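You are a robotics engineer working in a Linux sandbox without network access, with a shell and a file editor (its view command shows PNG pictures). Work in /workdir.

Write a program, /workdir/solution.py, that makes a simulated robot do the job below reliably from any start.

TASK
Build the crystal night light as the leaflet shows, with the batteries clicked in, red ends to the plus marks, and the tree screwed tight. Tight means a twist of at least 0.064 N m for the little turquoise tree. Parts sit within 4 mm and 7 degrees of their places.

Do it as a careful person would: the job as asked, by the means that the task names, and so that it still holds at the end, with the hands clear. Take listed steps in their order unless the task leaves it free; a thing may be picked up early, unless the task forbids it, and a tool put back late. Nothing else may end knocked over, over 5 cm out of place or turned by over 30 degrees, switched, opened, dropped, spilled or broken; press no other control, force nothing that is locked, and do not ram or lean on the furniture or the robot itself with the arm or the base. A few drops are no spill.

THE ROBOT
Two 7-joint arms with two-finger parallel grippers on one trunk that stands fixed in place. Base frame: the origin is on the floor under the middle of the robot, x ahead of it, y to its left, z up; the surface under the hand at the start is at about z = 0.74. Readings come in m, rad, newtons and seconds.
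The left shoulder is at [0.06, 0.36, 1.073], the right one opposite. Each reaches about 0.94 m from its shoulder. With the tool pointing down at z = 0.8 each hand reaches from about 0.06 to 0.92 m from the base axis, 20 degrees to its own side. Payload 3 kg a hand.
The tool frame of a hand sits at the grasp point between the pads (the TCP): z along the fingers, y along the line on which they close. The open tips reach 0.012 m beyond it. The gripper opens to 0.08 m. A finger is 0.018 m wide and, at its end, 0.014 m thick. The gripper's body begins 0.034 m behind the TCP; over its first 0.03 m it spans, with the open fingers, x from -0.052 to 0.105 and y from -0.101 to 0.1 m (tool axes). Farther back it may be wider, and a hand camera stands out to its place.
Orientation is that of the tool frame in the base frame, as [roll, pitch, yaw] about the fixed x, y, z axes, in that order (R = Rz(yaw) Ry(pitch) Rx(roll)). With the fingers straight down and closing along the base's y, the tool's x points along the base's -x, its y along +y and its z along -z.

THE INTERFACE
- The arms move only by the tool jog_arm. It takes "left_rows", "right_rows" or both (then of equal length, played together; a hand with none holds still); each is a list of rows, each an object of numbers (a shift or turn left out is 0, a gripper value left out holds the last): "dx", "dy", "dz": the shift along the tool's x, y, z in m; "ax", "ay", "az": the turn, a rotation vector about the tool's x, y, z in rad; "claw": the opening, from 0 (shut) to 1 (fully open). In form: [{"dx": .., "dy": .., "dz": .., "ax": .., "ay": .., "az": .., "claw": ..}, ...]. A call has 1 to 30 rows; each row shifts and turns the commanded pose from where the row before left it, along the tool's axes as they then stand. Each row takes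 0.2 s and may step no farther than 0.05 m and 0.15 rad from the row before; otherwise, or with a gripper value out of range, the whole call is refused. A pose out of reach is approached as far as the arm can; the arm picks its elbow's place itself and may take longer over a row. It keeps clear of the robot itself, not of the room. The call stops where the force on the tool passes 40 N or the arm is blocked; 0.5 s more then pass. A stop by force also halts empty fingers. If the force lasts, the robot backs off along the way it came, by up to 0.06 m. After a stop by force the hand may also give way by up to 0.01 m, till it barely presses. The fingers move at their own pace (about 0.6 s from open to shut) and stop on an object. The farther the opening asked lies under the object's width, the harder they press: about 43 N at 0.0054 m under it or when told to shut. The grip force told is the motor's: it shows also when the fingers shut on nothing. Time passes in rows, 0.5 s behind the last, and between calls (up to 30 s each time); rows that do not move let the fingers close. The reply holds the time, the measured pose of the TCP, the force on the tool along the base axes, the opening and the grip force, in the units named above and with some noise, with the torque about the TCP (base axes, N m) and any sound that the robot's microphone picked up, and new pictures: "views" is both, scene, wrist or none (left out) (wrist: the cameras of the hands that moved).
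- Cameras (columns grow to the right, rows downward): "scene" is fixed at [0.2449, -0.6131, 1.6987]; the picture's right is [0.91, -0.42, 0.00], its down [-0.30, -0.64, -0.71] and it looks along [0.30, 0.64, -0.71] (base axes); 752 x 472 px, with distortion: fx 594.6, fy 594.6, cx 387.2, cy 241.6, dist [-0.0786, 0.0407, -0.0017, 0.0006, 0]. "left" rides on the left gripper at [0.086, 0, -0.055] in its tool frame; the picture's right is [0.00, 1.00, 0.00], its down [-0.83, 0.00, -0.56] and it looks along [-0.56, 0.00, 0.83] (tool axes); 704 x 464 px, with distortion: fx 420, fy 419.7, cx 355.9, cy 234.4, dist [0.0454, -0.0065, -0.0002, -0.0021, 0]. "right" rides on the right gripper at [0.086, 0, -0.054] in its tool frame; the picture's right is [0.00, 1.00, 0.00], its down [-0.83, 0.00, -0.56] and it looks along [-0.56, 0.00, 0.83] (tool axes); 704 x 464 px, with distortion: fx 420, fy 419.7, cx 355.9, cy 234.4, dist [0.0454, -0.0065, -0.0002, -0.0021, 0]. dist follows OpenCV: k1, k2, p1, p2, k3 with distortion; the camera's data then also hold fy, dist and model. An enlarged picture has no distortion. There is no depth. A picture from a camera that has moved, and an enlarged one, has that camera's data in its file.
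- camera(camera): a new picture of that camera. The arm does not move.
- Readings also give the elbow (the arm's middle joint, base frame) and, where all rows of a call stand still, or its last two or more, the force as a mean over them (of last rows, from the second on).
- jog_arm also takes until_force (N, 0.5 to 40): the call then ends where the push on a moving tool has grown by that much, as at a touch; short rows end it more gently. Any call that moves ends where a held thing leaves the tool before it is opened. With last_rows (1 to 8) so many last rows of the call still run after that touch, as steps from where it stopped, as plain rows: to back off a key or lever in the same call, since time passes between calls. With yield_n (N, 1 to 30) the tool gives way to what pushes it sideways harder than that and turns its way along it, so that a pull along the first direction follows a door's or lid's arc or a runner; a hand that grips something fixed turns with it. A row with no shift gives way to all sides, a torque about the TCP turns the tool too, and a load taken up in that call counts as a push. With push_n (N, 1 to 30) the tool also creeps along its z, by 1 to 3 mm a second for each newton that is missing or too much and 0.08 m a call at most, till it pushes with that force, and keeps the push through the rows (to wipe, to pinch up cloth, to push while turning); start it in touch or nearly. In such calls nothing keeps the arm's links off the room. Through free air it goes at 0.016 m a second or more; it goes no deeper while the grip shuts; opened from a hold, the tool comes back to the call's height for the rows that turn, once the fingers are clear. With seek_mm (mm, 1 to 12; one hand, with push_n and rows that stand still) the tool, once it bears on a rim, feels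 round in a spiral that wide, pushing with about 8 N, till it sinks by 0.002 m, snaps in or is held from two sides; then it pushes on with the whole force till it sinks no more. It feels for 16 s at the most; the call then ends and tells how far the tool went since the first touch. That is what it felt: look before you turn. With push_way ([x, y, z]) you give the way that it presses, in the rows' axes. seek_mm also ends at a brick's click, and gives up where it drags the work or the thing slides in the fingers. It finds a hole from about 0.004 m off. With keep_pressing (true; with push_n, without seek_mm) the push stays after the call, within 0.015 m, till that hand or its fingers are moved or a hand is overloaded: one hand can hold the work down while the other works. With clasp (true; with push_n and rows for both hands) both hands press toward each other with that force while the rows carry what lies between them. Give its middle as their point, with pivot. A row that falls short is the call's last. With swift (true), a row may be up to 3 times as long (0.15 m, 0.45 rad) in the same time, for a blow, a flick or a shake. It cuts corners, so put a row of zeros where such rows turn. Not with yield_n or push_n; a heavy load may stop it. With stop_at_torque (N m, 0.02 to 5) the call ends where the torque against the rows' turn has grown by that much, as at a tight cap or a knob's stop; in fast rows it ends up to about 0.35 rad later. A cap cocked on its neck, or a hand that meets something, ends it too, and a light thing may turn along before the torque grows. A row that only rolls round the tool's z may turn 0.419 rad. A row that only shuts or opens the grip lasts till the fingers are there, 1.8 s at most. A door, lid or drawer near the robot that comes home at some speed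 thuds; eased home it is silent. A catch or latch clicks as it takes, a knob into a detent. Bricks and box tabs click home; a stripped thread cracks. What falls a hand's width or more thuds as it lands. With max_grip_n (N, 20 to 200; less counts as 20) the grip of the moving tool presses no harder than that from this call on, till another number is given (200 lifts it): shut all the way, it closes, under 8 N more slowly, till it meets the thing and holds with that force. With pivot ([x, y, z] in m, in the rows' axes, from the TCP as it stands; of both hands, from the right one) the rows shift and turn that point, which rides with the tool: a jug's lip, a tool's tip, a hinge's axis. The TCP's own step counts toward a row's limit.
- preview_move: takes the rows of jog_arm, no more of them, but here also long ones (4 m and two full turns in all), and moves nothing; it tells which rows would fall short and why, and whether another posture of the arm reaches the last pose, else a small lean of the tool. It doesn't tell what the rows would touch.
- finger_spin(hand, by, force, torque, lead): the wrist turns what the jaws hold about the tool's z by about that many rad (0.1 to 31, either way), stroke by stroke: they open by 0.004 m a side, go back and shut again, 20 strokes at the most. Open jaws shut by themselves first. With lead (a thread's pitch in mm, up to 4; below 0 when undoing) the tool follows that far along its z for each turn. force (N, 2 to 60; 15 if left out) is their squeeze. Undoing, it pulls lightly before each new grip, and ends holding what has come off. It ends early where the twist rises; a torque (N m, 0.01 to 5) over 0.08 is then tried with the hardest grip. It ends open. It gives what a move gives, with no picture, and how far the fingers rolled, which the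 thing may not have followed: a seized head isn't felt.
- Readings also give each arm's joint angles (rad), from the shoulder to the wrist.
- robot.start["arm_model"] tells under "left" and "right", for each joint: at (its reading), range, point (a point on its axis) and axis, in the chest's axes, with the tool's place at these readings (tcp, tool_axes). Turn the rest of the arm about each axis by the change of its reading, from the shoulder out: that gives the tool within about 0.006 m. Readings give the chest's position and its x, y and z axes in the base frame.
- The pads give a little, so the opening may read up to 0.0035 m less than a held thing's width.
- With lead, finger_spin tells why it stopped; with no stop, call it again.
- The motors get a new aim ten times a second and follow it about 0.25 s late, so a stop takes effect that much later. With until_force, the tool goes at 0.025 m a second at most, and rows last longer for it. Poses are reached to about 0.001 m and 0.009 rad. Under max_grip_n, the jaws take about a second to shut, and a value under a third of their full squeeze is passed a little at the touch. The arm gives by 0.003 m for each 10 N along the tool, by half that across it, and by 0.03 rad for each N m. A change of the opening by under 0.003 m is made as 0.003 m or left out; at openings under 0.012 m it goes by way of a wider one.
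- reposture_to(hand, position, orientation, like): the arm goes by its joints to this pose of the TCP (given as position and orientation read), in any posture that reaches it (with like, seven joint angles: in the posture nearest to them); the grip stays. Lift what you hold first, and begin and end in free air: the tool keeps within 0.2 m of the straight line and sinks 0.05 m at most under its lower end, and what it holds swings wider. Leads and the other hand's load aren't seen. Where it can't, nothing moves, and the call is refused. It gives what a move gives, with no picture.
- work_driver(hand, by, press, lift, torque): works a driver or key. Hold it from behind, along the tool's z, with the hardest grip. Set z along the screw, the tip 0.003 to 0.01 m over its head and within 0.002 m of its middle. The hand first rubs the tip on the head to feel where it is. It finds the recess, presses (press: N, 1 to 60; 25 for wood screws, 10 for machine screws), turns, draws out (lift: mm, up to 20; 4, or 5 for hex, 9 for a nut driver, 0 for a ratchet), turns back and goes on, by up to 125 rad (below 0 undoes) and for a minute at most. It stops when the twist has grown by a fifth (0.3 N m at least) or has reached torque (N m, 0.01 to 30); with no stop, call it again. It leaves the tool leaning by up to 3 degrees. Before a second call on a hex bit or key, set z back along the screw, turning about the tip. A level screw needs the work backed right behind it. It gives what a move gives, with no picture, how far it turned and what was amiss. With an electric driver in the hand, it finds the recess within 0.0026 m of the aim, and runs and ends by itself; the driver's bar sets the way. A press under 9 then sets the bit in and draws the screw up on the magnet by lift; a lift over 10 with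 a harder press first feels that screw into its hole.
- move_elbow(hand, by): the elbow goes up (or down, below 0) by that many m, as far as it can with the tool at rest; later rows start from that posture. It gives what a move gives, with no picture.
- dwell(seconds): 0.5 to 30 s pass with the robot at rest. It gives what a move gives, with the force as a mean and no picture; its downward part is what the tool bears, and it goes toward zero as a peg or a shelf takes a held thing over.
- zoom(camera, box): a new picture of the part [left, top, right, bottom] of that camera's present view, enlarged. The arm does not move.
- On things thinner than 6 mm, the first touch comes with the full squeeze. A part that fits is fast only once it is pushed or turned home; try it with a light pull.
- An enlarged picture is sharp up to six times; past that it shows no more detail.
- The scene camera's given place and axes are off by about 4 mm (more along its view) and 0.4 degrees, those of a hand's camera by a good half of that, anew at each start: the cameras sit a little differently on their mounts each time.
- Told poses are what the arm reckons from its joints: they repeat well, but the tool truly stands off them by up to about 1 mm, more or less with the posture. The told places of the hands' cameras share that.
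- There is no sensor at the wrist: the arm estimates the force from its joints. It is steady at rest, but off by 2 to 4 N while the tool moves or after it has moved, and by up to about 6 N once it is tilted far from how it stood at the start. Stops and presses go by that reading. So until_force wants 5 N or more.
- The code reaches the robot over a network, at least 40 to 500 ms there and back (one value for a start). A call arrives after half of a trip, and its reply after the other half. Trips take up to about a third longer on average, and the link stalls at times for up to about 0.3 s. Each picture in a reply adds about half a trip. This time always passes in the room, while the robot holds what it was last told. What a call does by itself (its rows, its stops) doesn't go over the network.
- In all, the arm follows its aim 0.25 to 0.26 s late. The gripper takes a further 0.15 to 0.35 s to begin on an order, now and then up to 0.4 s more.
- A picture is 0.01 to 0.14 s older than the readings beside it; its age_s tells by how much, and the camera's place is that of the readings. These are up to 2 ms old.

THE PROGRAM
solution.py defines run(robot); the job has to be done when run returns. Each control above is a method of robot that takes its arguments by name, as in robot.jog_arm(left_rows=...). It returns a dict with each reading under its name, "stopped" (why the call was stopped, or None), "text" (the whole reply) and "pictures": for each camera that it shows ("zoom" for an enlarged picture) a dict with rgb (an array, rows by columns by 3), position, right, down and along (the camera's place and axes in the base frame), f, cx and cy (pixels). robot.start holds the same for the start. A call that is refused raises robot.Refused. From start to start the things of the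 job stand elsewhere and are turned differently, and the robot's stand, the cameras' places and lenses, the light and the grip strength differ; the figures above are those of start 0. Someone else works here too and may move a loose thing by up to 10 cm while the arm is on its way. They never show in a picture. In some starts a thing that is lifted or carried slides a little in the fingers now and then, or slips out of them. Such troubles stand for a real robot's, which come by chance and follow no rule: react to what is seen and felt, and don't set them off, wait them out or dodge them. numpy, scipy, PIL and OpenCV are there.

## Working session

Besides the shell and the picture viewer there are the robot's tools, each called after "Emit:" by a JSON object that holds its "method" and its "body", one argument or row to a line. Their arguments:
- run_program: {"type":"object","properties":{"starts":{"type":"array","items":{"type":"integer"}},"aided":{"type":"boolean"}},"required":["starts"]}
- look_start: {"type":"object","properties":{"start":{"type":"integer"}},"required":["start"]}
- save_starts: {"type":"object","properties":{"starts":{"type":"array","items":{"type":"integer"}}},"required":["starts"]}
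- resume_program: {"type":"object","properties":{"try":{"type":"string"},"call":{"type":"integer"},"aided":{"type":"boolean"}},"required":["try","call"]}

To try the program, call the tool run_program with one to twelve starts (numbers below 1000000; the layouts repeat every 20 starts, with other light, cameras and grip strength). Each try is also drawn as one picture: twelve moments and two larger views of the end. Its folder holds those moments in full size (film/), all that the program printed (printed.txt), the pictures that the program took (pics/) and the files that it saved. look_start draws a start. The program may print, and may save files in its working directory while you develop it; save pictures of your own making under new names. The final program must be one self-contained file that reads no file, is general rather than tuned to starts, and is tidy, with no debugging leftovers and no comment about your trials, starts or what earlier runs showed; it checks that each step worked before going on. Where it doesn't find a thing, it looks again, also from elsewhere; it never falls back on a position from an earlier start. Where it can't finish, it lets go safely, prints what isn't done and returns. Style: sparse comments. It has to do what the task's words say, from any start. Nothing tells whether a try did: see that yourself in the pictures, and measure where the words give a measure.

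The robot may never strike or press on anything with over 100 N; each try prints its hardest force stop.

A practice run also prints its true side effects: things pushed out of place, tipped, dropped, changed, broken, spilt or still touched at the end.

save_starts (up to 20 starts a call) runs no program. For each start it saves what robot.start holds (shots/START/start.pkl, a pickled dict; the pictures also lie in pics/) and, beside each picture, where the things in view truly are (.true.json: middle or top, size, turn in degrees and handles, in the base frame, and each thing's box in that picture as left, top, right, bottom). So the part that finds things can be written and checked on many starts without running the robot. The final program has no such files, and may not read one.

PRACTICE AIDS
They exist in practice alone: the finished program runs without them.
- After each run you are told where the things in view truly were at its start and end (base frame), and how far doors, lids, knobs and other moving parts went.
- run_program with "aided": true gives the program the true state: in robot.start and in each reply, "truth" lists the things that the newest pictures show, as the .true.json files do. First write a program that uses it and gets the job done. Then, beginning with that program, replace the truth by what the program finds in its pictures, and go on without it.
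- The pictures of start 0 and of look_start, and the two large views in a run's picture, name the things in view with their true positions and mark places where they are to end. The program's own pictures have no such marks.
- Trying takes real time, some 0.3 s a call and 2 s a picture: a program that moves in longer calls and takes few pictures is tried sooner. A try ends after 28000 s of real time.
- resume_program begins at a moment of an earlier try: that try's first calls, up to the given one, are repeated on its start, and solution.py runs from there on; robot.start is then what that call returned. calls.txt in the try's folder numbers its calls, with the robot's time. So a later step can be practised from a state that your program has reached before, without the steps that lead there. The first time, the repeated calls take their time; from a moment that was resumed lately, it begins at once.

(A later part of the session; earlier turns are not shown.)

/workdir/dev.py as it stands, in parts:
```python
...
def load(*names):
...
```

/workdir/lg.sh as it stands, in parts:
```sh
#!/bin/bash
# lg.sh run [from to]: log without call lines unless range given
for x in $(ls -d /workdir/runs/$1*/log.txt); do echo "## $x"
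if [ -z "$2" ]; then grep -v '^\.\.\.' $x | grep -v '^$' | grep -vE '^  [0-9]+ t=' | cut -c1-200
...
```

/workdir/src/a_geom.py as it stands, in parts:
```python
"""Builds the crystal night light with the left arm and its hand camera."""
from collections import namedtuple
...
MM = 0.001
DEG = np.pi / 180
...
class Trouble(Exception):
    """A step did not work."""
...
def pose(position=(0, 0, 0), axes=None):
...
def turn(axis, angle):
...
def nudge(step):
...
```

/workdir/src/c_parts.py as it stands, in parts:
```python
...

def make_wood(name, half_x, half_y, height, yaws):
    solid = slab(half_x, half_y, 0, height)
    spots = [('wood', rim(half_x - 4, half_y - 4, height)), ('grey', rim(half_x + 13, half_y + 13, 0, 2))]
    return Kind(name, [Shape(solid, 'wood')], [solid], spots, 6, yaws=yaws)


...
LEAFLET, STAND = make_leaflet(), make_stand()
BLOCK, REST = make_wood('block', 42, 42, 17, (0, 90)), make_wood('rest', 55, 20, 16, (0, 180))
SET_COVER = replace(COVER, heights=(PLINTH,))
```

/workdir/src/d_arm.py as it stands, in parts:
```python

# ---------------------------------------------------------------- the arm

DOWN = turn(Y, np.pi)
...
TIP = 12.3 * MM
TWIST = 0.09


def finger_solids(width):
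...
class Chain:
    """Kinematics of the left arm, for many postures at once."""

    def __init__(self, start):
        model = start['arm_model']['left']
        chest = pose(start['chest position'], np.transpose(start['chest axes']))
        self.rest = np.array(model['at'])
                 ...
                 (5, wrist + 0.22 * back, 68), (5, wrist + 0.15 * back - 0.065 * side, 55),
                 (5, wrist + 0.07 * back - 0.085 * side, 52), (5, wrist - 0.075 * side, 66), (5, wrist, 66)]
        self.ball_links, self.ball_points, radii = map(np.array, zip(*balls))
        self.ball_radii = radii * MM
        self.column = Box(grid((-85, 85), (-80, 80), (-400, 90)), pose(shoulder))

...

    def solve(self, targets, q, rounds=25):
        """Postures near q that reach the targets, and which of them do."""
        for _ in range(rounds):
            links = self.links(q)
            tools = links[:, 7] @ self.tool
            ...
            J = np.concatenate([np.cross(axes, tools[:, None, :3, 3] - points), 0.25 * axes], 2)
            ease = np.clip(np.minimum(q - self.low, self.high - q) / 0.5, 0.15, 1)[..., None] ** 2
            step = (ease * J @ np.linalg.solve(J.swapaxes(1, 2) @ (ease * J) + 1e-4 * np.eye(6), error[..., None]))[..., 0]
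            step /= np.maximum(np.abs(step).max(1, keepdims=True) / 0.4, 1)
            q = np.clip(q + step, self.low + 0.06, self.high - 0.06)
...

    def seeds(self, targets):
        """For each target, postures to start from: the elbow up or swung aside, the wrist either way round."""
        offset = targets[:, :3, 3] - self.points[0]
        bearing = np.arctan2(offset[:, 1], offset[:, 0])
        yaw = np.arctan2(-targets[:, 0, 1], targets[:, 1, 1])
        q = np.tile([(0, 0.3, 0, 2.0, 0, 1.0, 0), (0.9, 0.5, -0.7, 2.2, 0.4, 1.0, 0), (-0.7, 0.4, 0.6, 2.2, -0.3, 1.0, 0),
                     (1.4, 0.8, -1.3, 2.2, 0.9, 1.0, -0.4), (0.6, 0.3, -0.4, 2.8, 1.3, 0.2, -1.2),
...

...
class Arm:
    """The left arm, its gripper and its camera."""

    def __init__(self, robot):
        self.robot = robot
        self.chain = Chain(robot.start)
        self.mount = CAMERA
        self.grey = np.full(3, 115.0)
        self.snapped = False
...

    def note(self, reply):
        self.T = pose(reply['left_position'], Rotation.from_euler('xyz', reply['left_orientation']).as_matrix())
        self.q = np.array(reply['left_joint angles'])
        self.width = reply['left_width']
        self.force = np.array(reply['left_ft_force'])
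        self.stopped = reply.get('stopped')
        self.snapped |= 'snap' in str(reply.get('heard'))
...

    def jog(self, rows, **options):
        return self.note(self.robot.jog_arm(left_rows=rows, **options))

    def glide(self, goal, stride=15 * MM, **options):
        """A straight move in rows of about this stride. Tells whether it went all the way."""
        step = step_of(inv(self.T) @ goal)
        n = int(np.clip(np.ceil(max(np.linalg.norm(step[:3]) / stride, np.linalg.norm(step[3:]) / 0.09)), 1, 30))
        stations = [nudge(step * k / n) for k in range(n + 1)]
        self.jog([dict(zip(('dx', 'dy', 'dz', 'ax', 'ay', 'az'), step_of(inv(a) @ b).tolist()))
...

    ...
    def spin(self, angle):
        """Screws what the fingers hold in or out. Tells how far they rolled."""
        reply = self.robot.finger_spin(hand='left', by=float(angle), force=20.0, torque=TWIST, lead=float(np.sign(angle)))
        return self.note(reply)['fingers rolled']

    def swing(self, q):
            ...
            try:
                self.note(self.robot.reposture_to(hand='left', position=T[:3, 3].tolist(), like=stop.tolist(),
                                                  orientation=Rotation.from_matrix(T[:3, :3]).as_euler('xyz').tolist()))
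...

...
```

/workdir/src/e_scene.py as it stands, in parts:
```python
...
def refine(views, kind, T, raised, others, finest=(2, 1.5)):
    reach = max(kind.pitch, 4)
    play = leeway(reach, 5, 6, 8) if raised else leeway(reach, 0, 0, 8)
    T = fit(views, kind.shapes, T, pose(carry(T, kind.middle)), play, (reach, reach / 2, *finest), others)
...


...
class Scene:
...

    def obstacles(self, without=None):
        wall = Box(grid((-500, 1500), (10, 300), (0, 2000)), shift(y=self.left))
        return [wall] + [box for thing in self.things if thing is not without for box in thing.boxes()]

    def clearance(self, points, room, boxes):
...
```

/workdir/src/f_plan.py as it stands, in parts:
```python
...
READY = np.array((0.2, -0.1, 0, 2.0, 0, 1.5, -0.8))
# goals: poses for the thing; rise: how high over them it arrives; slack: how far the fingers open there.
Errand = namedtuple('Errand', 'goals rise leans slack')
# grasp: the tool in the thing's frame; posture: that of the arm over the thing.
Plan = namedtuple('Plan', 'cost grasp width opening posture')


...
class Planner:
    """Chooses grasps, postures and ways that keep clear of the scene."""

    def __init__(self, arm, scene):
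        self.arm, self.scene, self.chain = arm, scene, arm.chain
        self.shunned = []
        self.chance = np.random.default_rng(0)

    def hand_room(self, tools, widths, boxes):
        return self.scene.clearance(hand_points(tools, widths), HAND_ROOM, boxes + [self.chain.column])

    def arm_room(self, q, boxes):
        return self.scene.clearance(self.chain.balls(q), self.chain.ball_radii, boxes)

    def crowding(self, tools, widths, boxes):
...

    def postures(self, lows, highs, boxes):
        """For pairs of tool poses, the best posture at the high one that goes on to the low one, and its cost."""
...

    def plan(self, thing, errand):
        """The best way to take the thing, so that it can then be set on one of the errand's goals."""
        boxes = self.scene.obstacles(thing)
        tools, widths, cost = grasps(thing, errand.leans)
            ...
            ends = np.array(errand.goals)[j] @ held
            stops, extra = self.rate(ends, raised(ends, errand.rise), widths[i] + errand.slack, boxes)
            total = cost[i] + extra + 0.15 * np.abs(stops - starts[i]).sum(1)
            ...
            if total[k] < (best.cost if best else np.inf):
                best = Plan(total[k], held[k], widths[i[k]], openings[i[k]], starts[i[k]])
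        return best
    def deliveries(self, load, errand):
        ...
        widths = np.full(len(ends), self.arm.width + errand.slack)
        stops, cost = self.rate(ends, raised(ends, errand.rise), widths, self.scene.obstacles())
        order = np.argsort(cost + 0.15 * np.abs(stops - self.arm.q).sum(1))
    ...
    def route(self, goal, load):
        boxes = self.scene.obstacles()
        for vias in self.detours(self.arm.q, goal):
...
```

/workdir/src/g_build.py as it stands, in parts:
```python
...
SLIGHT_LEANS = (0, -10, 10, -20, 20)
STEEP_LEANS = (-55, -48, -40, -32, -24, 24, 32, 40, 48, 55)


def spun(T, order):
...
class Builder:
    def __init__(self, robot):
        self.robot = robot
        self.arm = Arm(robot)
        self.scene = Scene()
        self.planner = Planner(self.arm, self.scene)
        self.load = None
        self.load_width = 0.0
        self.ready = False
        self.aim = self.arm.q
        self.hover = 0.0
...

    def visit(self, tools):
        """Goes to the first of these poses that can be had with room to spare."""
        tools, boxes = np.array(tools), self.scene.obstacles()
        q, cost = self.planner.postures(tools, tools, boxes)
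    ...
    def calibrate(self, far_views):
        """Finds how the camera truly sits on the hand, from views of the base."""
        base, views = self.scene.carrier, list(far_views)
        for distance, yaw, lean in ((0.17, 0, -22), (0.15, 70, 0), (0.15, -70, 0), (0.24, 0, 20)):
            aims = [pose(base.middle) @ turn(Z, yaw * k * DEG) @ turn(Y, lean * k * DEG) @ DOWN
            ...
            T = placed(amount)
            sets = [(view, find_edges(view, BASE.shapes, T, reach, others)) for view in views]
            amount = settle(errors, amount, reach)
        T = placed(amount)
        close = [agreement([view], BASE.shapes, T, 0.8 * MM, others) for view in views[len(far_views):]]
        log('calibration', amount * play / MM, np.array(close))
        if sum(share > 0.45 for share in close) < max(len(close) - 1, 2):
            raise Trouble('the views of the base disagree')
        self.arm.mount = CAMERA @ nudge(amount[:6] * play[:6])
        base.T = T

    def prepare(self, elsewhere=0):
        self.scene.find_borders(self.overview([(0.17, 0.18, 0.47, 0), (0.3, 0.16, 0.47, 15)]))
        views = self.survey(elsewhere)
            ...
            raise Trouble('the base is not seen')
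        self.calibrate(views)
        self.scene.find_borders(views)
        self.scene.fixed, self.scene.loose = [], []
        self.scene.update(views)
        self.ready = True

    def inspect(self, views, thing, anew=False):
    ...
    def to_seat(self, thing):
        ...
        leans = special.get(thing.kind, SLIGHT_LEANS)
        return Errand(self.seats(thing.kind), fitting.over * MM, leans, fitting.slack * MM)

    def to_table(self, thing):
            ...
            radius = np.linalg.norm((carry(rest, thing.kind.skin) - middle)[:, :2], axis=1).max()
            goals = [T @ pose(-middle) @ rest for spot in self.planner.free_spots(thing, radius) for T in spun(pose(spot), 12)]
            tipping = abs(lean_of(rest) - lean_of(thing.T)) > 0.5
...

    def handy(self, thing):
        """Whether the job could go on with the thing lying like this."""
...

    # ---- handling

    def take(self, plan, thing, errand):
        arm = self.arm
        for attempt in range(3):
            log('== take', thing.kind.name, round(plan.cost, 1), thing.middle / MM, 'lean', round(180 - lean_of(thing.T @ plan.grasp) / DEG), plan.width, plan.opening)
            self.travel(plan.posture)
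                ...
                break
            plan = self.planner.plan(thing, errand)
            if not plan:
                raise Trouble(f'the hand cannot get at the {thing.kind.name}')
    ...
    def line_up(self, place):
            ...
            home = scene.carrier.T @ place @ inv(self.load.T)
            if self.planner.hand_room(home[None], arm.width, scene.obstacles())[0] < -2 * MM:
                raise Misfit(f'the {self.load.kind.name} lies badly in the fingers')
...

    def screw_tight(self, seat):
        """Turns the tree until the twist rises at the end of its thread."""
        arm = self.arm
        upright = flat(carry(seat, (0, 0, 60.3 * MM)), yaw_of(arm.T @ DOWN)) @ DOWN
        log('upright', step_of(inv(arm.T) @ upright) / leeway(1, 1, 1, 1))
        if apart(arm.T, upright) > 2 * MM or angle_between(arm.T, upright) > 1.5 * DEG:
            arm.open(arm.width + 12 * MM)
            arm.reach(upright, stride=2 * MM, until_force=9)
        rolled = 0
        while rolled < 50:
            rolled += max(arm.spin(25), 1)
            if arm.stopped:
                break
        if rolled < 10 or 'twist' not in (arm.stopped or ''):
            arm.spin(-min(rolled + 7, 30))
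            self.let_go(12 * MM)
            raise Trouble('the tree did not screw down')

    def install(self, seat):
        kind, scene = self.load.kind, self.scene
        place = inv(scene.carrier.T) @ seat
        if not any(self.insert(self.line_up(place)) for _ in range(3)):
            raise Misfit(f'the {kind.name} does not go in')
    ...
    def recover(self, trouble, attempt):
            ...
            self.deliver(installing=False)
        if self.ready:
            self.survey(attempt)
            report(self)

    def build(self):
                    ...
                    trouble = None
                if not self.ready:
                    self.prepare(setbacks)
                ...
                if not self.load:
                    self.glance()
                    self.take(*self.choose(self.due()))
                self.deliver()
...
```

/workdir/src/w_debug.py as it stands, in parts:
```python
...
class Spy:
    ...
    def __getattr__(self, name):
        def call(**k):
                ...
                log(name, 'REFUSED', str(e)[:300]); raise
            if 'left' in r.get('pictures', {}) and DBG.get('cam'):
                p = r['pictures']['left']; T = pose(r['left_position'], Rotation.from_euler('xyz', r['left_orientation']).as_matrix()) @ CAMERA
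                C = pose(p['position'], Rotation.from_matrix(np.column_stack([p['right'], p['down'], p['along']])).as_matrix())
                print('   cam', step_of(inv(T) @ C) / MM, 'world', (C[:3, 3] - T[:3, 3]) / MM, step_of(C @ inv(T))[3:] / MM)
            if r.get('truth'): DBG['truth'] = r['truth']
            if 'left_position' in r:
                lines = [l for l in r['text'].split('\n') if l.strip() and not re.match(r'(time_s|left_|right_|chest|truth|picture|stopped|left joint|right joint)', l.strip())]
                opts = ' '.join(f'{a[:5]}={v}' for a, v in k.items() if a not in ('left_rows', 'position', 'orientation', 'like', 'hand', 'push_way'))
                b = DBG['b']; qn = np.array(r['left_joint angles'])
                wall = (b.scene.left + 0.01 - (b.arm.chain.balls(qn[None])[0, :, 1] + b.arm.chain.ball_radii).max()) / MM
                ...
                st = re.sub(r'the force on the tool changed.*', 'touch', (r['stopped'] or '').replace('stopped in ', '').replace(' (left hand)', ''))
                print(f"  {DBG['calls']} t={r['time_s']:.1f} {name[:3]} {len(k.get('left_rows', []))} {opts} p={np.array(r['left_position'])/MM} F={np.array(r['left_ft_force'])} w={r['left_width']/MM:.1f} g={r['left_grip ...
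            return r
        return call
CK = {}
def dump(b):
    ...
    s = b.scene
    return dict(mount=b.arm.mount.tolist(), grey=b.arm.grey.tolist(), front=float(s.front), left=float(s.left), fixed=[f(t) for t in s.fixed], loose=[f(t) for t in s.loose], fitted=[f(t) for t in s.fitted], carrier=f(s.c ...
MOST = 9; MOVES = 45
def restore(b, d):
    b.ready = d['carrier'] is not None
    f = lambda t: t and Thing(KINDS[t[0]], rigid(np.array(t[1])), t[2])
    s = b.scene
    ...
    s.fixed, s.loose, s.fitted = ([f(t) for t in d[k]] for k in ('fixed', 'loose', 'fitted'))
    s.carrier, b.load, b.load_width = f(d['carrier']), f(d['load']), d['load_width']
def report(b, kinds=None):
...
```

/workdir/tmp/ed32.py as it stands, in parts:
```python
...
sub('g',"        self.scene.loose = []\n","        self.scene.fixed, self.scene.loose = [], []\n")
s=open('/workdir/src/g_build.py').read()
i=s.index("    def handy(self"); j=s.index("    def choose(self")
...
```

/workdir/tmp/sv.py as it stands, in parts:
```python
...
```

View /workdir/runs/023_start38/ov_148_18.jpg

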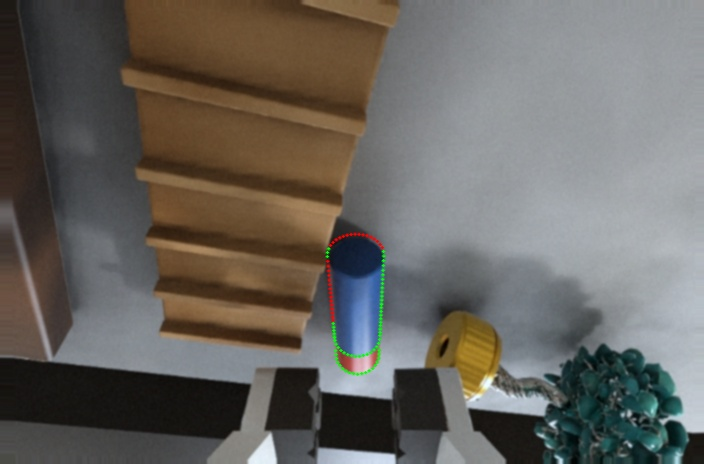

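View /workdir/runs/023_start39/ov_091_18.jpg

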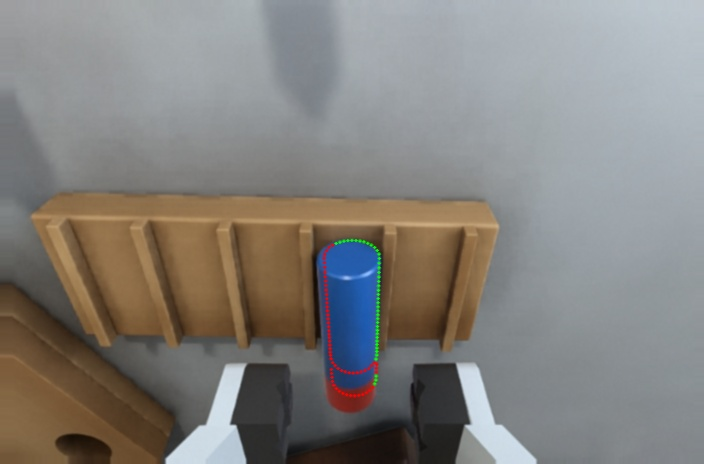

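```bash
cd /workdir && W=200 ./lg.sh 023_start39 62 93 | grep -v " rep "; grep -n "rest m=" runs/023_start3[89]/log.txt | cut -c1-170 | head -20; python - <<'E'
import json,glob
for f in glob.glob('/workdir/shots/18/pics/*.true.json'):
    d=json.load(open(f))
    for t in (d if isinstance(d,list) else d.get('things',[])):
        if t['name'] in('battery rest','crystal block'): print(t)
E
```

```text
## /workdir/runs/023_start39/log.txt
  64 t=129.1 jog 2  p=[475.3  12.3 813.4] F=[1.9 1.5 0. ] w=30.2 g=0    
[65] inspect battery False [0.38] [ 2.08  3.83  0.    0.   -0.    0.23]
[65] == take battery 3.1 [477.93  16.46 747.16] lean 0 0.0143 0.0303
  67 t=135.4 jog 2  p=[477.9  16.6 813.5] F=[0.3 3.6 3.1] w=30.2 g=0    
[68] inspect battery False [0.38] [-0.29 -0.12  0.    0.   -0.   -0.14]
  69 t=138.5 jog 6  p=[477.9  16.1 780.2] F=[0.9 3.1 1.4] w=30.2 g=0    
[70] inspect battery False [0.35] [ 0.82  2.11  0.    0.   -0.    0.42]
Setback: the battery is not where it was
  71 t=141.6 jog 6  p=[477.7  16.4 813.5] F=[2.  1.2 0.6] w=30.2 g=0    
[80] twins board [0.94 0.89] [0.   0.74]
[80] twins board [0.16 0.06] [0.43 0.  ]
[82] glance False bat 0.79/5
[82] == take battery 3.1 [475.15  13.68 747.16] lean 0 0.0143 0.0303
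  85 t=172.5 jog 2  p=[475.6  14.  813.4] F=[-0.2  0.   2.4] w=30.2 g=0    
[86] inspect battery False [0.39] [ 2.96  2.68  0.    0.   -0.   -0.13]
[86] == take battery 3.1 [478.11  16.36 747.16] lean 0 0.0143 0.0303
  88 t=178.7 jog 2  p=[478.1  16.3 813.6] F=[-0.2  0.   0.3] w=30.2 g=0    
[89] inspect battery False [0.38] [-0.28 -0.18  0.    0.   -0.   -0.03]
  90 t=181.8 jog 6  p=[478.   16.3 780.5] F=[1.9 0.3 1.6] w=30.2 g=0    
[91] inspect battery False [0.35] [ 0.67  1.98 -0.   -0.    0.    0.66]
  92 t=184.6 jog 4 until=9 p=[478.4  19.  769.6] F=[-0.1  2.4  2.1] w=30.2 g=0    
  93 t=186.0 jog 7 until=9 p=[479.5  17.8 768.8] F=[0.7 2.  2.2] w=30.2 g=0   row 4: touch 
Setback: the fingers did not get down to the battery
runs/023_start38/log.txt:47:     rest m=0.42 [325.5  75.  748. ] yaw 0.7 lean 0.0 err [-0.5  0.   0. ] yaw -90.0 tilt 0
runs/023_start38/log.txt:86:     rest m=0.28 [325.2  75.2 748. ] yaw 0.1 lean 0.0 
runs/023_start38/log.txt:173:     rest m=0.55 [325.9  75.6 748. ] yaw 0.8 lean 0.0 err [-0.1  0.6  0. ] yaw -90.0 tilt 0
runs/023_start38/log.txt:216:     rest m=0.45 [325.9  75.2 748. ] yaw 0.5 lean 0.0 
runs/023_start38/log.txt:259:     rest m=0.39 [166.2  54.8 748. ] yaw 179.8 lean 0.0 
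runs/023_start38/log.txt:305:     rest m=0.56 [325.7  75.5 748. ] yaw 0.2 lean 0.0 
runs/023_start38/log.txt:348:     rest m=0.48 [326.2  75.6 748. ] yaw 0.1 lean 0.0 
runs/023_start38/log.txt:391:     rest m=0.30 [325.6  75.5 748. ] yaw 0.4 lean 0.0 
runs/023_start38/log.txt:433:     rest m=0.55 [325.6  75.5 748. ] yaw 0.9 lean 0.0 err [-0.4  0.5  0. ] yaw -90.0 tilt 0
runs/023_start38/log.txt:476:     rest m=0.46 [325.6  75.3 748. ] yaw 0.9 lean 0.0 
runs/023_start39/log.txt:40:     rest m=0.29 [ 538.7 -421.2  748. ] yaw 179.9 lean 0.0 
runs/023_start39/log.txt:131:     rest m=0.00 [ 538.7 -421.2  748. ] yaw 179.9 lean 0.0 
runs/023_start39/log.txt:179:     rest m=0.46 [490.6  -7.8 748. ] yaw 153.5 lean 0.0 
{'name': 'crystal block', 'centre': [0.456, 0.05, 0.748], 'size': [0.084, 0.084, 0.017], 'yaw': -90.0, 'tilt': 0, 'foot_top_z': [0.74, 0.757], 'box': [360, 119, 425, 183]}
{'name': 'battery rest', 'centre': [0.326, 0.075, 0.748], 'size': [0.04, 0.11, 0.016], 'yaw': -90.0, 'tilt': 0, 'foot_top_z': [0.74, 0.756], 'box': [408, 178, 469, 235]}
{'name': 'crystal block', 'centre': [0.456, 0.05, 0.748], 'size': [0.084, 0.084, 0.017], 'yaw': -90.0, 'tilt': 0, 'foot_top_z': [0.74, 0.757], 'box': [209, -3, 349, 51]}
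{'name': 'battery rest', 'centre': [0.326, 0.075, 0.748], 'size': [0.04, 0.11, 0.016], 'yaw': -90.0, 'tilt': 0, 'foot_top_z': [0.74, 0.756]}
{'name': 'crystal block', 'centre': [0.456, 0.05, 0.748], 'size': [0.084, 0.084, 0.017], 'yaw': -90.0, 'tilt': 0, 'foot_top_z': [0.74, 0.757]}
{'name': 'battery rest', 'centre': [0.326, 0.075, 0.748], 'size': [0.04, 0.11, 0.016], 'yaw': -90.0, 'tilt': 0, 'foot_top_z': [0.74, 0.756]}
```

```bash
cd /workdir
cat sub.py dev.py | head -60; ls tmp/*.py | tr '\n' ' '; grep -l "scene{" tmp/*.py
```

```text
def sub(f,a,b,n=1):
    f='/workdir/src/'+{'a':'a_geom','b':'b_vision','c':'c_parts','d':'d_arm','e':'e_scene','f':'f_plan','g':'g_build','w':'w_debug'}[f]+'.py'
    s=open(f).read(); assert a in s,(f,a); open(f,'w').write(s.replace(a,b,n))
import pickle, json, glob, os, sys, numpy as np, cv2
from mont import mont
np.set_printoptions(precision=2, suppress=True, linewidth=160)
def load(*names):
    g = {}
    for n in names or sorted(glob.glob('/workdir/src/[a-z]_*.py')):
        exec(compile(open(n).read(), n, 'exec'), g)
    return g
def overlay(g, view, model, T, reach=0.001, im=None, up=1):
    if im is None:
        im = cv2.resize(np.clip(view.rgb, 0, 255).astype(np.uint8)[..., ::-1], None, fx=up, fy=up, interpolation=cv2.INTER_CUBIC).copy()
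    e = g['find_edges'](view, model, T, reach)
    px = (view.project(g['carry'](T, e.points)) + .5) * up - .5
    m = np.abs(g['misfit'](view, e, T))
    for p, f, r in zip(px, e.found, m):
        cv2.circle(im, tuple(np.int32(p * 8)), 8, (0, 255, 0) if f and r < reach / 2 else (0, 0, 255), -1, cv2.LINE_AA, 3)
    return im
tmp/ba.py tmp/ba2.py tmp/ck.py tmp/col.py tmp/det.py tmp/dry.py tmp/ed1.py tmp/ed2.py tmp/ed3.py tmp/ed30.py tmp/ed31.py tmp/ed32.py tmp/ed4.py tmp/ed5.py tmp/ed6.py tmp/fov.py tmp/geo0.py tmp/geo1.py tmp/geo2.py tmp/geo3.py tmp/geo4.py tmp/geo5.py tmp/ik1.py tmp/lf.py tmp/pf.py tmp/pl.py tmp/q1.py tmp/q2.py tmp/q3.py tmp/sim_scene.py tmp/sv.py tmp/t1.py tmp/t2.py tmp/t3.py tmp/t4.py tmp/t5.py tmp/t6.py tmp/topview.py tmp/tr.py tmp/tt.py tmp/world.py tmp/x_all.py tmp/x_fine.py tmp/x_probe.py tmp/x_spin.py tmp/x_t.py tmp/zz.py tmp/dry.py
tmp/sim_scene.py
tmp/t5.py
tmp/t6.py
```

```bash
cd /workdir && cat tmp/sim_scene.py; cp -r src tmp/src_bak1; cat > tmp/ed33.py <<'E'
import sys; sys.path.insert(0,'/workdir')
from sub import sub
sub('a','"""Builds the crystal night light with the left arm and its hand camera."""','"""Builds the crystal night light. The left arm does the work; the right one steps in where the left is cramped."""')
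# ---- arm
sub('d','# ---------------------------------------------------------------- the arm\n','# ---------------------------------------------------------------- the arms\n')
sub('d','''TWIST = 0.09
''','''TWIST = 0.09
PARKED = {'left': (0, -0.45, 0, 1.35, 0, 1.2, 0), 'right': (-0.36, -0.45, 0, 2.4, 0, 1.19, -0.36)}
''')
sub('d','''    """Kinematics of the left arm, for many postures at once."""

    def __init__(self, start):
        model = start['arm_model']['left']
''','''    """Kinematics of one arm, for many postures at once."""

    def __init__(self, start, hand):
        model = start['arm_model'][hand]
''')
sub('d','''(5, wrist - 0.075 * side, 66), (5, wrist, 66)]
''','''(5, wrist - 0.075 * side, 66), (5, wrist, 66),
                 (7, carry(self.tool, -0.235 * Z), 56), (7, carry(self.tool, -0.15 * Z), 56)]
''')
sub('d','grid((-85, 85), (-80, 80), (-400, 90))','grid((-98, 98), (-85, 85), (-400, 90))')
sub('d','''    def solve(self, targets, q, rounds=25):
        """Postures near q that reach the targets, and which of them do."""
        for _ in range(rounds):
''','''    def own_room(self, q):
        """The spare room between forearm and wrist and the arm's own shoulder."""
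        balls = self.balls(q)[:, 6:] - self.points[0]
        axis = self.links(q)[:, 1, None, :3, :3] @ self.axes[1]
        cheek = axis * np.clip((balls * axis).sum(-1, keepdims=True), -0.075, 0.075)
        gaps = np.minimum(np.linalg.norm(balls - cheek, axis=-1), np.linalg.norm(balls[..., :2], axis=-1) - 0.04
                          + np.maximum(balls[..., 2], 0))
        return (gaps - self.ball_radii[6:]).min(1) - 0.068

    def solve(self, targets, q, as_jogged=False):
        """Postures near q that reach the targets, and which of them do. A jog does not shun the joints' ends."""
        for _ in range(25):
''')
sub('d','''            ease = np.clip(np.minimum(q - self.low, self.high - q) / 0.5, 0.15, 1)[..., None] ** 2
''','''            ease = 1 if as_jogged else np.clip(np.minimum(q - self.low, self.high - q) / 0.5, 0.15, 1)[..., None] ** 2
''')
sub('d','''step /= np.maximum(np.abs(step).max(1, keepdims=True) / 0.4, 1)''','''step /= np.maximum(np.abs(step).max(1, keepdims=True) / (0.12 if as_jogged else 0.4), 1)''')
sub('d','''        offset = targets[:, :3, 3] - self.points[0]
        bearing = np.arctan2(offset[:, 1], offset[:, 0])
        yaw = np.arctan2(-targets[:, 0, 1], targets[:, 1, 1])
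''','''        offset, sense = targets[:, :3, 3] - self.points[0], -np.sign(self.axes[0, 2])
        bearing = sense * np.arctan2(offset[:, 1], offset[:, 0])
        yaw = sense * np.arctan2(-targets[:, 0, 1], targets[:, 1, 1])
''')
sub('d','''    """The left arm, its gripper and its camera."""

    def __init__(self, robot):
        self.robot = robot
        self.chain = Chain(robot.start)
        self.mount = CAMERA
''','''    """One arm, its gripper and its camera."""

    def __init__(self, robot, hand):
        self.robot, self.hand = robot, hand
        self.chain = Chain(robot.start, hand)
        self.parked = np.array(PARKED[hand], float)
        self.mount, self.calibrated = CAMERA, False
''')
sub('d','''        self.T = pose(reply['left_position'], Rotation.from_euler('xyz', reply['left_orientation']).as_matrix())
        self.q = np.array(reply['left_joint angles'])
        self.width = reply['left_width']
        self.force = np.array(reply['left_ft_force'])
''','''        hand = self.hand
        self.T = pose(reply[f'{hand}_position'], Rotation.from_euler('xyz', reply[f'{hand}_orientation']).as_matrix())
        self.q = np.array(reply[f'{hand}_joint angles'])
        self.width = reply[f'{hand}_width']
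''')
sub('d','''    def jog(self, rows, **options):
        return self.note(self.robot.jog_arm(left_rows=rows, **options))
''','''    def parked_boxes(self):
        chain, q = self.chain, self.parked[None]
        balls = [Box(slab(r, r, -r, r), pose(ball)) for ball, r in zip(chain.balls(q)[0], chain.ball_radii / MM)]
        return [chain.column, Box(grid((-55, 105), (-105, 105), (-150, 15)), chain.tools(q)[0]), *balls]

    def jog(self, rows, **options):
        return self.note(self.robot.jog_arm(**{f'{self.hand}_rows': rows}, **options))
''')
sub('d',"finger_spin(hand='left', by","finger_spin(hand=self.hand, by")
sub('d',"reposture_to(hand='left', position","reposture_to(hand=self.hand, position")
sub('d',"['pictures']['left']","['pictures'][self.hand]")
sub('d','''        step = step_of(inv(self.T) @ goal)
        n = int(np.clip(np.ceil(max(np.linalg.norm(step[:3]) / stride, np.linalg.norm(step[3:]) / 0.09)), 1, 30))
''','''        step = step_of(inv(self.T) @ goal)
        n = int(np.clip(np.ceil(max(np.linalg.norm(step[:3]) / stride, np.linalg.norm(step[3:]) / 0.1)), 1, 30))
''')
# ---- planner
sub('f','''# goals: poses for the thing; rise: how high over them it arrives; slack: how far the fingers open there.
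Errand = namedtuple('Errand', 'goals rise leans slack')
# grasp: the tool in the thing's frame; posture: that of the arm over the thing.
Plan = namedtuple('Plan', 'cost grasp width opening posture')
''','''# goals: poses for the thing; rise: how high over them it arrives; slack: how far the fingers open there;
# stroke: how far the hand has to roll there.
Errand = namedtuple('Errand', 'goals rise leans slack stroke', defaults=(0,))
# grasp: the tool in the thing's frame; posture: that of the arm over the thing.
Plan = namedtuple('Plan', 'cost planner thing errand grasp width opening posture')
''')
sub('f','''    """Chooses grasps, postures and ways that keep clear of the scene."""

    def __init__(self, arm, scene):
        self.arm, self.scene, self.chain = arm, scene, arm.chain
''','''    """Chooses grasps, postures and ways for one arm that keep clear of the scene and of the other arm."""

    def __init__(self, arm, other, scene):
        self.arm, self.scene, self.chain = arm, scene, arm.chain
        self.bounds = other.parked_boxes()
''')
sub('f','''    def hand_room(self, tools''','''    def obstacles(self, without=None):
        return self.scene.obstacles(without) + self.bounds

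    def hand_room(self, tools''')
sub('f','''        return self.scene.clearance(self.chain.balls(q), self.chain.ball_radii, boxes)
''','''        return np.minimum(self.scene.clearance(self.chain.balls(q), self.chain.ball_radii, boxes), self.chain.own_room(q))
''')
s=open('/workdir/src/f_plan.py').read()
a=s.index('    def postures(self'); b=s.index('    def plan(self')
s=s[:a]+'''    def postures(self, lows, highs, boxes, stroke=0):
        """For pairs of tool poses, the best posture at the high one that goes on to the low one, and its cost."""
        chain, seeds = self.chain, self.chain.seeds(lows)
        n = seeds.shape[1]
        q, reached = chain.solve(np.repeat(lows, n, 0), seeds.reshape(-1, 7))
        cost, live = np.full(len(q), np.inf), np.flatnonzero(reached)
        if len(live):
            q[live], fine = chain.solve(highs[live // n], q[live])
            stops = [q[live]]
            for roll in (0, stroke) if stroke else (0,):
                stop, reached = chain.solve(lows[live // n] @ turn(Z, roll), stops[-1], as_jogged=True)
                stops, fine = stops + [stop], fine & reached
            room = np.min([self.arm_room(stop, boxes) for stop in stops], 0) - 12 * MM
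            effort = np.max([chain.strain(stop) for stop in stops], 0) + 0.5 * np.abs(stops[1] - stops[0]).max(1)
            for shunned in self.shunned:
                effort += 3 * (np.abs(stops[0] - shunned).max(1) < 0.35)
            cost[live] = np.where(fine & (room > 0), effort + 2 * np.exp(-np.abs(room) / 0.015), np.inf)
        cost = cost.reshape(-1, n)
        return q.reshape(-1, n, 7)[np.arange(len(lows)), cost.argmin(1)], cost.min(1)

    def rate(self, tools, highs, widths, boxes, stroke=0):
        """Postures and costs for the hand at these poses."""
        keys = np.round(np.column_stack([tools[:, :3].reshape(-1, 12), widths]), 4) + 0.0
        _, first, back = np.unique(keys, axis=0, return_index=True, return_inverse=True)
        cost = np.max([self.crowding(tools[first] @ turn(Z, roll), widths[first], boxes)
                       for roll in np.linspace(0, stroke, 7 if stroke else 1)], 0)
        q, fits = np.zeros((len(first), 7)), np.isfinite(cost)
        if fits.any():
            q[fits], extra = self.postures(tools[first[fits]], highs[first[fits]], boxes, stroke)
            cost[fits] += extra
        return q[back.ravel()], cost[back.ravel()]

'''+s[b:]
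open('/workdir/src/f_plan.py','w').write(s)
sub('f','boxes = self.scene.obstacles(thing)','boxes = self.obstacles(thing)')
sub('f','widths[i] + errand.slack, boxes)','widths[i] + errand.slack, boxes, errand.stroke)')
sub('f','Plan(total[k], held[k]','Plan(total[k], self, thing, errand, held[k]')
sub('f','widths, self.scene.obstacles())','widths, self.obstacles(), errand.stroke)')
sub('f','boxes = self.scene.obstacles()','boxes = self.obstacles()')
# ---- builder
sub('g','''        self.arm = Arm(robot)
        self.scene = Scene()
        self.planner = Planner(self.arm, self.scene)
''','''        self.scene = Scene()
        left, right = Arm(robot, 'left'), Arm(robot, 'right')
        self.main, self.helper = Planner(left, right, self.scene), Planner(right, left, self.scene)
        self.planner, self.arm = self.main, left
''')
sub('g','''        self.ready = False
''','')
sub('g','''    def visit(self, tools):''','''    def use(self, planner):
        """Hands the work over to this planner's arm."""
        if planner is not self.planner:
            self.travel(self.arm.parked)
            self.planner, self.arm, self.hover = planner, planner.arm, 0.0
        if not self.arm.calibrated:
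            self.calibrate(self.overview([(0.13, 0.5, 0.42, 10)]))

    def visit(self, tools):''')
sub('g','np.array(tools), self.scene.obstacles()','np.array(tools), self.planner.obstacles()')
sub('g','''from views of the base."""
        base, views = self.scene.carrier, list(far_views)
''','''from views of the base or its cover."""
        base, views = self.scene.carrier, list(far_views)
        shapes = base.kind.shapes
''')
sub('g','find_edges(view, BASE.shapes, T','find_edges(view, shapes, T')
sub('g','agreement([view], BASE.shapes, T','agreement([view], shapes, T')
sub('g',"raise Trouble('the views of the base disagree')","raise Trouble(f'the views of the {base.kind.name} disagree')")
sub('g','''        self.arm.mount = CAMERA @ nudge(amount[:6] * play[:6])
        base.T = T
''','''        self.arm.mount, self.arm.calibrated = CAMERA @ nudge(amount[:6] * play[:6]), True
        self.scene.move_carrier(T)
''')
sub('g','''    def prepare(self, elsewhere=0):
''','''    def prepare(self, elsewhere):
        self.helper.arm.swing(self.helper.arm.parked)
''')
sub('g','''        self.calibrate(views)
        self.scene.find_borders(views)
''','''        self.calibrate(views)
''')
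sub('g','''        self.scene.update(views)
        self.ready = True
''','''        self.scene.update(views)
        self.scene.find_borders(views)
''')
sub('g','''fitting.over * MM, leans, fitting.slack * MM)''','''fitting.over * MM, leans, fitting.slack * MM, STROKE * (thing.kind is TREE))''')
sub('g','''STEEP_LEANS = (-55, -48, -40, -32, -24, 24, 32, 40, 48, 55)
''','''STEEP_LEANS = (-55, -48, -40, -32, -24, 24, 32, 40, 48, 55)
STROKE = 1.6
''')
sub('g','self.planner.free_spots(thing, radius)','self.main.free_spots(thing, radius)')
s=open('/workdir/src/g_build.py').read()
a=s.index('    def handy(self'); b=s.index('    # ---- handling')
s=s[:a]+'''    def best_plan(self, moves):
        """The cheapest plan for any of these things and errands. The helper steps in only where that pays."""
        plans = [plan for move in moves if (plan := self.main.plan(*move))]
        if all(plan.cost > HELP + 2 for plan in plans):
            plans += [plan._replace(cost=plan.cost + HELP) for move in moves if (plan := self.helper.plan(*move))]
        return min(plans, key=lambda plan: plan.cost, default=None)

    def handy(self, thing):
        """Whether the job could go on with the thing lying like this."""
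        self.scene.loose.append(thing)
        if thing.kind is self.due():
            better = [errand for errand, rest in zip(self.to_table(thing), thing.kind.rests)
                      if lean_of(rest) < lean_of(thing.T) - 0.5]
            moves = [(thing, errand) for errand in [self.to_seat(thing), *better]]
        else:
            moves = [(part, errand) for part in self.scene.of(self.due())
                     for errand in [self.to_seat(part), *self.to_table(part)]]
        possible = any(planner.plan(*move) for planner in (self.main, self.helper) for move in moves)
        self.scene.loose.remove(thing)
        return possible

    def choose(self, kind):
        """A plan for the part that is due, or else for one that is in its way."""
        def aside(things):
            rounds = zip(*[[(thing, errand) for errand in self.to_table(thing)] for thing in things])
            return next(filter(None, map(self.best_plan, rounds)), None)

        def for_itself():
            return self.best_plan([(thing, self.to_seat(thing)) for thing in wanted]) or aside(wanted)

        wanted = [thing for thing in self.scene.of(kind) if thing.merit]
        if not wanted:
            raise Trouble(f'no {kind.name} is seen')
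        plan = for_itself()
        neighbours = [other for other in self.scene.loose if other.kind.holds and other.merit and other not in wanted]
        neighbours.sort(key=lambda other: min(box.gap(thing.middle) for thing in wanted for box in other.boxes()))
        for other in [] if plan else neighbours[:4]:
            self.scene.loose.remove(other)
            freed = for_itself()
            self.scene.loose.append(other)
            plan = freed and aside([other])
            if plan:
                break
        if not plan:
            raise Trouble(f'the hands cannot get at the {kind.name}')
        return plan

'''+s[b:]
a=s.index('    def screw_tight(self'); b=s.index('    def install(self')
s=s[:a]+'''    def screw_tight(self, seat):
        """Turns the tree, stroke by stroke, until the twist rises at the end of its thread."""
        arm = self.arm
        start = flat(carry(seat, (0, 0, 60.3 * MM)), yaw_of(arm.T @ DOWN)) @ DOWN
        log('upright', step_of(inv(arm.T) @ start) / leeway(1, 1, 1, 1))
        if apart(arm.T, start) > 2 * MM or angle_between(arm.T, start) > 1.5 * DEG:
            arm.open(arm.width + 12 * MM)
            arm.reach(start, stride=2 * MM, until_force=9)
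        rolled = arm.spin(STROKE)
        while not arm.stopped and rolled < 36:
            arm.reach(raised(start, arm.T[2, 3] - start[2, 3]))
            rolled += max(arm.spin(STROKE), 0.5)
        log('rolled', rolled, arm.stopped)
        if rolled < 10 or 'twist' not in (arm.stopped or ''):
            for _ in range(int(min(rolled, 19) / STROKE) + 2):
                arm.open(0.062)
                arm.reach(raised(start, arm.T[2, 3] - start[2, 3]) @ turn(Z, STROKE))
                arm.spin(-STROKE)
            self.let_go(12 * MM)
            raise Trouble('the tree did not screw down')

'''+s[b:]
open('/workdir/src/g_build.py','w').write(s)
sub('g','STROKE = 1.6\n','STROKE = 1.6\nHELP = 3.5\n')
sub('g','''    def take(self, plan, thing, errand):
        arm = self.arm
''','''    def take(self, plan):
        self.use(plan.planner)
        arm, thing = self.arm, plan.thing
''')
sub('g',"log('== take', thing.kind.name,","log('== take', thing.kind.name + '_R' * (arm.hand == 'right'),")
sub('g','plan = self.planner.plan(thing, errand)\n','plan = self.planner.plan(thing, plan.errand)\n')
sub('g','arm.width, scene.obstacles())[0]','arm.width, self.planner.obstacles())[0]')
sub('g','''        if self.ready:
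            self.survey(attempt)
''','''        if self.main.arm.calibrated:
            self.use(self.planner if self.load else self.main)
            self.survey(attempt)
''')
sub('g','if not self.ready:','if not self.main.arm.calibrated:')
sub('g','''                    self.glance()
                    self.take(*self.choose(self.due()))''','''                    self.use(self.main)
                    self.glance()
                    self.take(self.choose(self.due()))''')
# ---- rest
sub('c','''def make_wood(name, half_x, half_y, height, yaws):
    solid = slab(half_x, half_y, 0, height)
    spots = [('wood', rim(half_x - 4, half_y - 4, height)), ('grey', rim(half_x + 13, half_y + 13, 0, 2))]
    return Kind(name, [Shape(solid, 'wood')], [solid], spots, 6, yaws=yaws)
''','''def make_wood(name, half_x, half_y, height, ribs, yaws):
    spots = [('wood', rim(half_x - 4, half_y - 4, height)), ('grey', rim(half_x + 13, half_y + 13, 0, 2))]
    return Kind(name, [Shape(slab(half_x, half_y, 0, height), 'wood')], [slab(half_x, half_y, 0, height + ribs)],
                spots, 6, yaws=yaws)
''')
sub('c',"make_wood('block', 42, 42, 17, (0, 90)), make_wood('rest', 55, 20, 16, (0, 180))","make_wood('block', 42, 42, 17, 0, (0, 90)), make_wood('rest', 55, 20, 12, 4, (0, 180))")
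sub('e','''    reach = max(kind.pitch, 4)
''','''    reach, raised = max(kind.pitch, 4), raised and (kind is not TREE or 0.5 < lean_of(T) < 2.5)
''')
E
python tmp/ed33.py
```

```text
"""survey all 20 layouts offline, pickle scenes"""
import sys; sys.path.insert(0,'/workdir/tmp')
from ck import *
out={}
for n in range(int(sys.argv[1]),20,2):
    d=sv(n); r=R(); r.start=d['start']; b=Builder(r); s=b.scene
    views=[]
    for p in d['pics']:
        C=pose(p['position'],Rotation.from_matrix(np.column_stack([p['right'],p['down'],p['along']])).as_matrix()); T=C@inv(CAMERA)
        v=View(p,T,CAMERA,[Box(x,T,2*MM) for x in finger_solids(0.08)]); views.append(v)
    s.find_borders(views)
    for v in views:
        px=v.project(grid(range(50,400,8),range(-600,-30,8),[0])+(s.front,s.left,s.table)); px=px[v.frames(px)&pick_pixels(v.clear,px)]
        v.balance(np.median(pick_pixels(v.rgb,px),0))
    DBG['calls']=n; t=time.time(); s.update(views)
    print(n,f'{time.time()-t:.0f}s',' '.join(f'{t.kind.name[:3]}{t.merit:.2f}' for t in s.things), [(t.middle[:2]*1000).round() for t in s.fixed if t.kind is LEAFLET])
    pickle.dump(dump(b),open(f'/workdir/tmp/scene{n}.pkl','wb'))
```

```bash
cd /workdir && cat > tmp/ed34.py <<'E'
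import sys,re; sys.path.insert(0,'/workdir')
from sub import sub
f='/workdir/src/w_debug.py'; s=open(f).read()
a=s.index("            if 'left' in r.get('pictures'"); b=s.index("            if r.get('truth')")
s=s[:a]+s[b:]
a=s.index("            if 'left_position' in r:"); b=s.index("            return r\n")
body=s[a:b]
body=body.replace("if 'left_position' in r:\n","if 'left_position' in r:\n                H = k.get('hand') or ('right' if 'right_rows' in k else 'left'); A = (DBG['b'].main if H == 'left' else DBG['b'].helper).arm\n                r_ = r; r = {**r, **{a.replace(H, 'left'): v for a, v in r.items() if a.startswith(H)}}; k = {a.replace('right', 'left'): v for a, v in k.items()}\n")
body=body.replace('b.arm.','A.').replace("{name[:3]} {len","{name[:3]} {H[0].upper()}{len")+"                r = r_\n"
s=s[:a]+body+s[b:]
s=s.replace("return dict(mount=b.arm.mount.tolist(), grey=b.arm.grey.tolist(),","return dict(mount=b.main.arm.mount.tolist(), grey=b.main.arm.grey.tolist(), right=(b.helper.arm.mount.tolist(), b.helper.arm.grey.tolist(), b.helper.arm.calibrated, b.planner is b.helper),")
s=s.replace("    b.ready = d['carrier'] is not None\n","    b.main.arm.calibrated = d['carrier'] is not None\n")
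s=s.replace("    s.carrier, b.load, b.load_width =","""    if 'right' in d:
        a = b.helper.arm; a.mount, a.grey, a.calibrated = np.array(d['right'][0]), np.array(d['right'][1]), d['right'][2]
        if d['right'][3]: b.planner, b.arm = b.helper, a
    s.carrier, b.load, b.load_width =""")
open(f,'w').write(s)
E
python tmp/ed34.py; cat > tmp/x_all.py <<'E'

def run(robot):
    b = begin(robot)
    try:
        b.build()
        b.back_off()
        b.use(b.main)
        b.overview([(0.2, 0.34, 0.46, 14)])
        log('END due', b.due() and b.due().name); report(b, [k.name for k in STEPS] + ['base'])
    except Exception:
        print(traceback.format_exc()); _print(traceback.format_exc()[-500:])
    finish(b)
E
cd tmp; cat > t7.py <<'E'
from ck import *
import builtins; print=builtins.print
np.set_printoptions(precision=2)
r=R(); r.start=sv(18)['start']
for h in ('left','right'):
    a=Arm(r,h); q=a.parked[None]; print(a.chain.tools(q)[0], a.chain.balls(q)[0].T, a.chain.own_room(q))
g['log']=lambda *a:None
for n in range(20):
    d=sv(n); r=R(); r.start=d['start']; b=Builder(r); s=b.scene; restore(b,pickle.load(open(f'scene{n}.pkl','rb')))
    views=[]
    for p in d['pics']:
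        C=pose(p['position'],Rotation.from_matrix(np.column_stack([p['right'],p['down'],p['along']])).as_matrix()); T=C@inv(CAMERA)
        views.append(View(p,T,CAMERA,[Box(x,T,2*MM) for x in finger_solids(0.08)]))
    for v in views:
        px=v.project(grid(range(50,400,8),range(-600,-30,8),[0])+(s.front,s.left,s.table)); px=px[v.frames(px)&pick_pixels(v.clear,px)]
        v.balance(np.median(pick_pixels(v.rgb,px),0))
    s.loose=[]
    out=''
    for k in (BLOCK,REST):
        for t in locate(views,k,s.table,s.allowed,s.screens()):
            if t.merit>0.15: out+=f' {k.name[:3]} {t.merit:.2f}({likeness(views,k.spots,[t.T],s.screens())[0]:.2f}) {(t.middle[0]-s.front)*1000:.0f},{(s.left-t.middle[1])*1000:.0f};'
    print(n,out)
E
python t7.py
```

```text
[[-0.5  -0.    0.86  0.47]
 [-0.    1.    0.    0.36]
 [-0.86  0.   -0.5   1.67]
 [ 0.    0.    0.    1.  ]] [[-0.01 -0.08 -0.   -0.   -0.04  0.01  0.07  0.13  0.19  0.25  0.25  0.27  0.34]
 [ 0.36  0.36  0.41  0.3   0.36  0.36  0.36  0.3   0.28  0.29  0.36  0.36  0.36]
 [ 1.22  1.36  1.39  1.39  1.47  1.51  1.56  1.6   1.65  1.7   1.7   1.79  1.74]] [0.33]
[[-1.   -0.    0.    0.45]
 [-0.    1.   -0.   -0.51]
 [-0.   -0.   -1.    1.12]
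 [ 0.    0.    0.    1.  ]] [[-0.   -0.07  0.02 -0.02  0.69  0.62  0.55  0.47  0.39  0.34  0.36  0.45  0.45]
 [-0.34 -0.31 -0.29 -0.39 -0.59 -0.57 -0.55 -0.58 -0.58 -0.54 -0.47 -0.51 -0.51]
 [ 1.22  1.36  1.39  1.39  1.19  1.22  1.25  1.27  1.3   1.33  1.33  1.36  1.27]] [0.28]
0  blo 0.77(0.93) 236,535; blo 0.24(0.63) 236,510; blo 0.17(0.62) 260,535; res 0.77(0.95) 106,510; res 0.30(0.75) 150,510; res 0.29(0.76) 176,512;
1  blo 0.40(0.89) 232,534; blo 0.16(0.59) 260,533; res 0.43(0.78) 99,514; res 0.22(0.74) 222,512; res 0.21(0.71) 221,556;
2  blo 0.90(0.95) 235,536; blo 0.20(0.62) 193,536; blo 0.19(0.64) 273,536; res 0.81(0.89) 105,511; res 0.23(0.73) 174,512; res 0.22(0.74) 221,558;
3  blo 0.79(0.88) 236,537; blo 0.21(0.60) 236,513; blo 0.20(0.59) 262,537; res 0.62(0.92) 106,512; res 0.21(0.72) 150,513; res 0.20(0.64) 248,515;
4  blo 0.62(0.91) 237,535; blo 0.18(0.63) 264,535; res 0.56(0.92) 106,510; res 0.23(0.71) 250,559; res 0.17(0.69) 150,511;
5  blo 0.69(0.93) 233,533; blo 0.19(0.63) 262,534; res 0.63(0.86) 104,509; res 0.27(0.73) 247,512; res 0.24(0.74) 174,510;
6  blo 0.60(0.92) 251,539; blo 0.24(0.65) 226,537; res 0.67(0.93) 105,511; res 0.17(0.72) 238,562;
7  blo 0.87(0.95) 233,534; blo 0.23(0.71) 193,533; blo 0.20(0.61) 233,507; res 0.86(0.93) 103,509; res 0.25(0.75) 174,510;
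8  blo 0.62(0.94) 237,531; blo 0.16(0.60) 266,531; blo 0.15(0.63) 237,505; res 0.54(0.82) 107,507; res 0.23(0.75) 179,508; res 0.16(0.72) 250,518;
9  blo 0.75(0.93) 236,536; res 0.73(0.92) 72,460; res 0.23(0.67) 249,513;
10  blo 0.62(0.93) 235,533; blo 0.22(0.70) 263,533; blo 0.16(0.59) 234,507; res 0.79(0.93) 105,508; res 0.28(0.78) 248,555; res 0.22(0.78) 248,512;
11  blo 0.83(0.92) 236,537; blo 0.21(0.62) 236,510; blo 0.16(0.68) 195,536; res 0.77(0.91) 106,511; res 0.28(0.72) 146,511; res 0.24(0.73) 182,513;
12  blo 0.82(0.92) 236,537; blo 0.20(0.59) 236,511; blo 0.15(0.56) 195,536; res 0.81(0.89) 105,512; res 0.35(0.73) 148,512; res 0.26(0.76) 177,513;
13  blo 0.80(0.90) 236,536; blo 0.20(0.59) 236,509; res 0.83(0.88) 106,511; res 0.31(0.64) 149,511; res 0.30(0.70) 249,514;
14  blo 0.71(0.91) 235,534; blo 0.28(0.70) 264,534; res 0.72(0.93) 105,510; res 0.31(0.79) 249,512; res 0.23(0.76) 181,511;
15  blo 0.35(0.89) 232,532; blo 0.16(0.65) 260,531; res 0.45(0.82) 104,506; res 0.19(0.73) 245,510; res 0.16(0.70) 173,508;
16  blo 0.79(0.92) 233,535; blo 0.20(0.59) 233,509; blo 0.19(0.69) 191,535; res 0.63(0.85) 104,510; res 0.23(0.69) 147,510; res 0.21(0.67) 185,512;
17  blo 0.88(0.95) 235,533; blo 0.25(0.63) 263,533; blo 0.20(0.68) 192,534; res 0.87(0.91) 105,509; res 0.33(0.72) 222,512; res 0.25(0.75) 178,510;
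18  blo 0.77(0.95) 234,534; blo 0.20(0.65) 234,508; blo 0.18(0.67) 191,534; res 0.53(0.93) 105,509; res 0.31(0.74) 221,556; res 0.19(0.73) 171,510;
19  blo 0.80(0.92) 236,536; blo 0.17(0.55) 265,536; res 0.66(0.81) 118,544; res 0.31(0.72) 250,514; res 0.24(0.74) 250,559;
```

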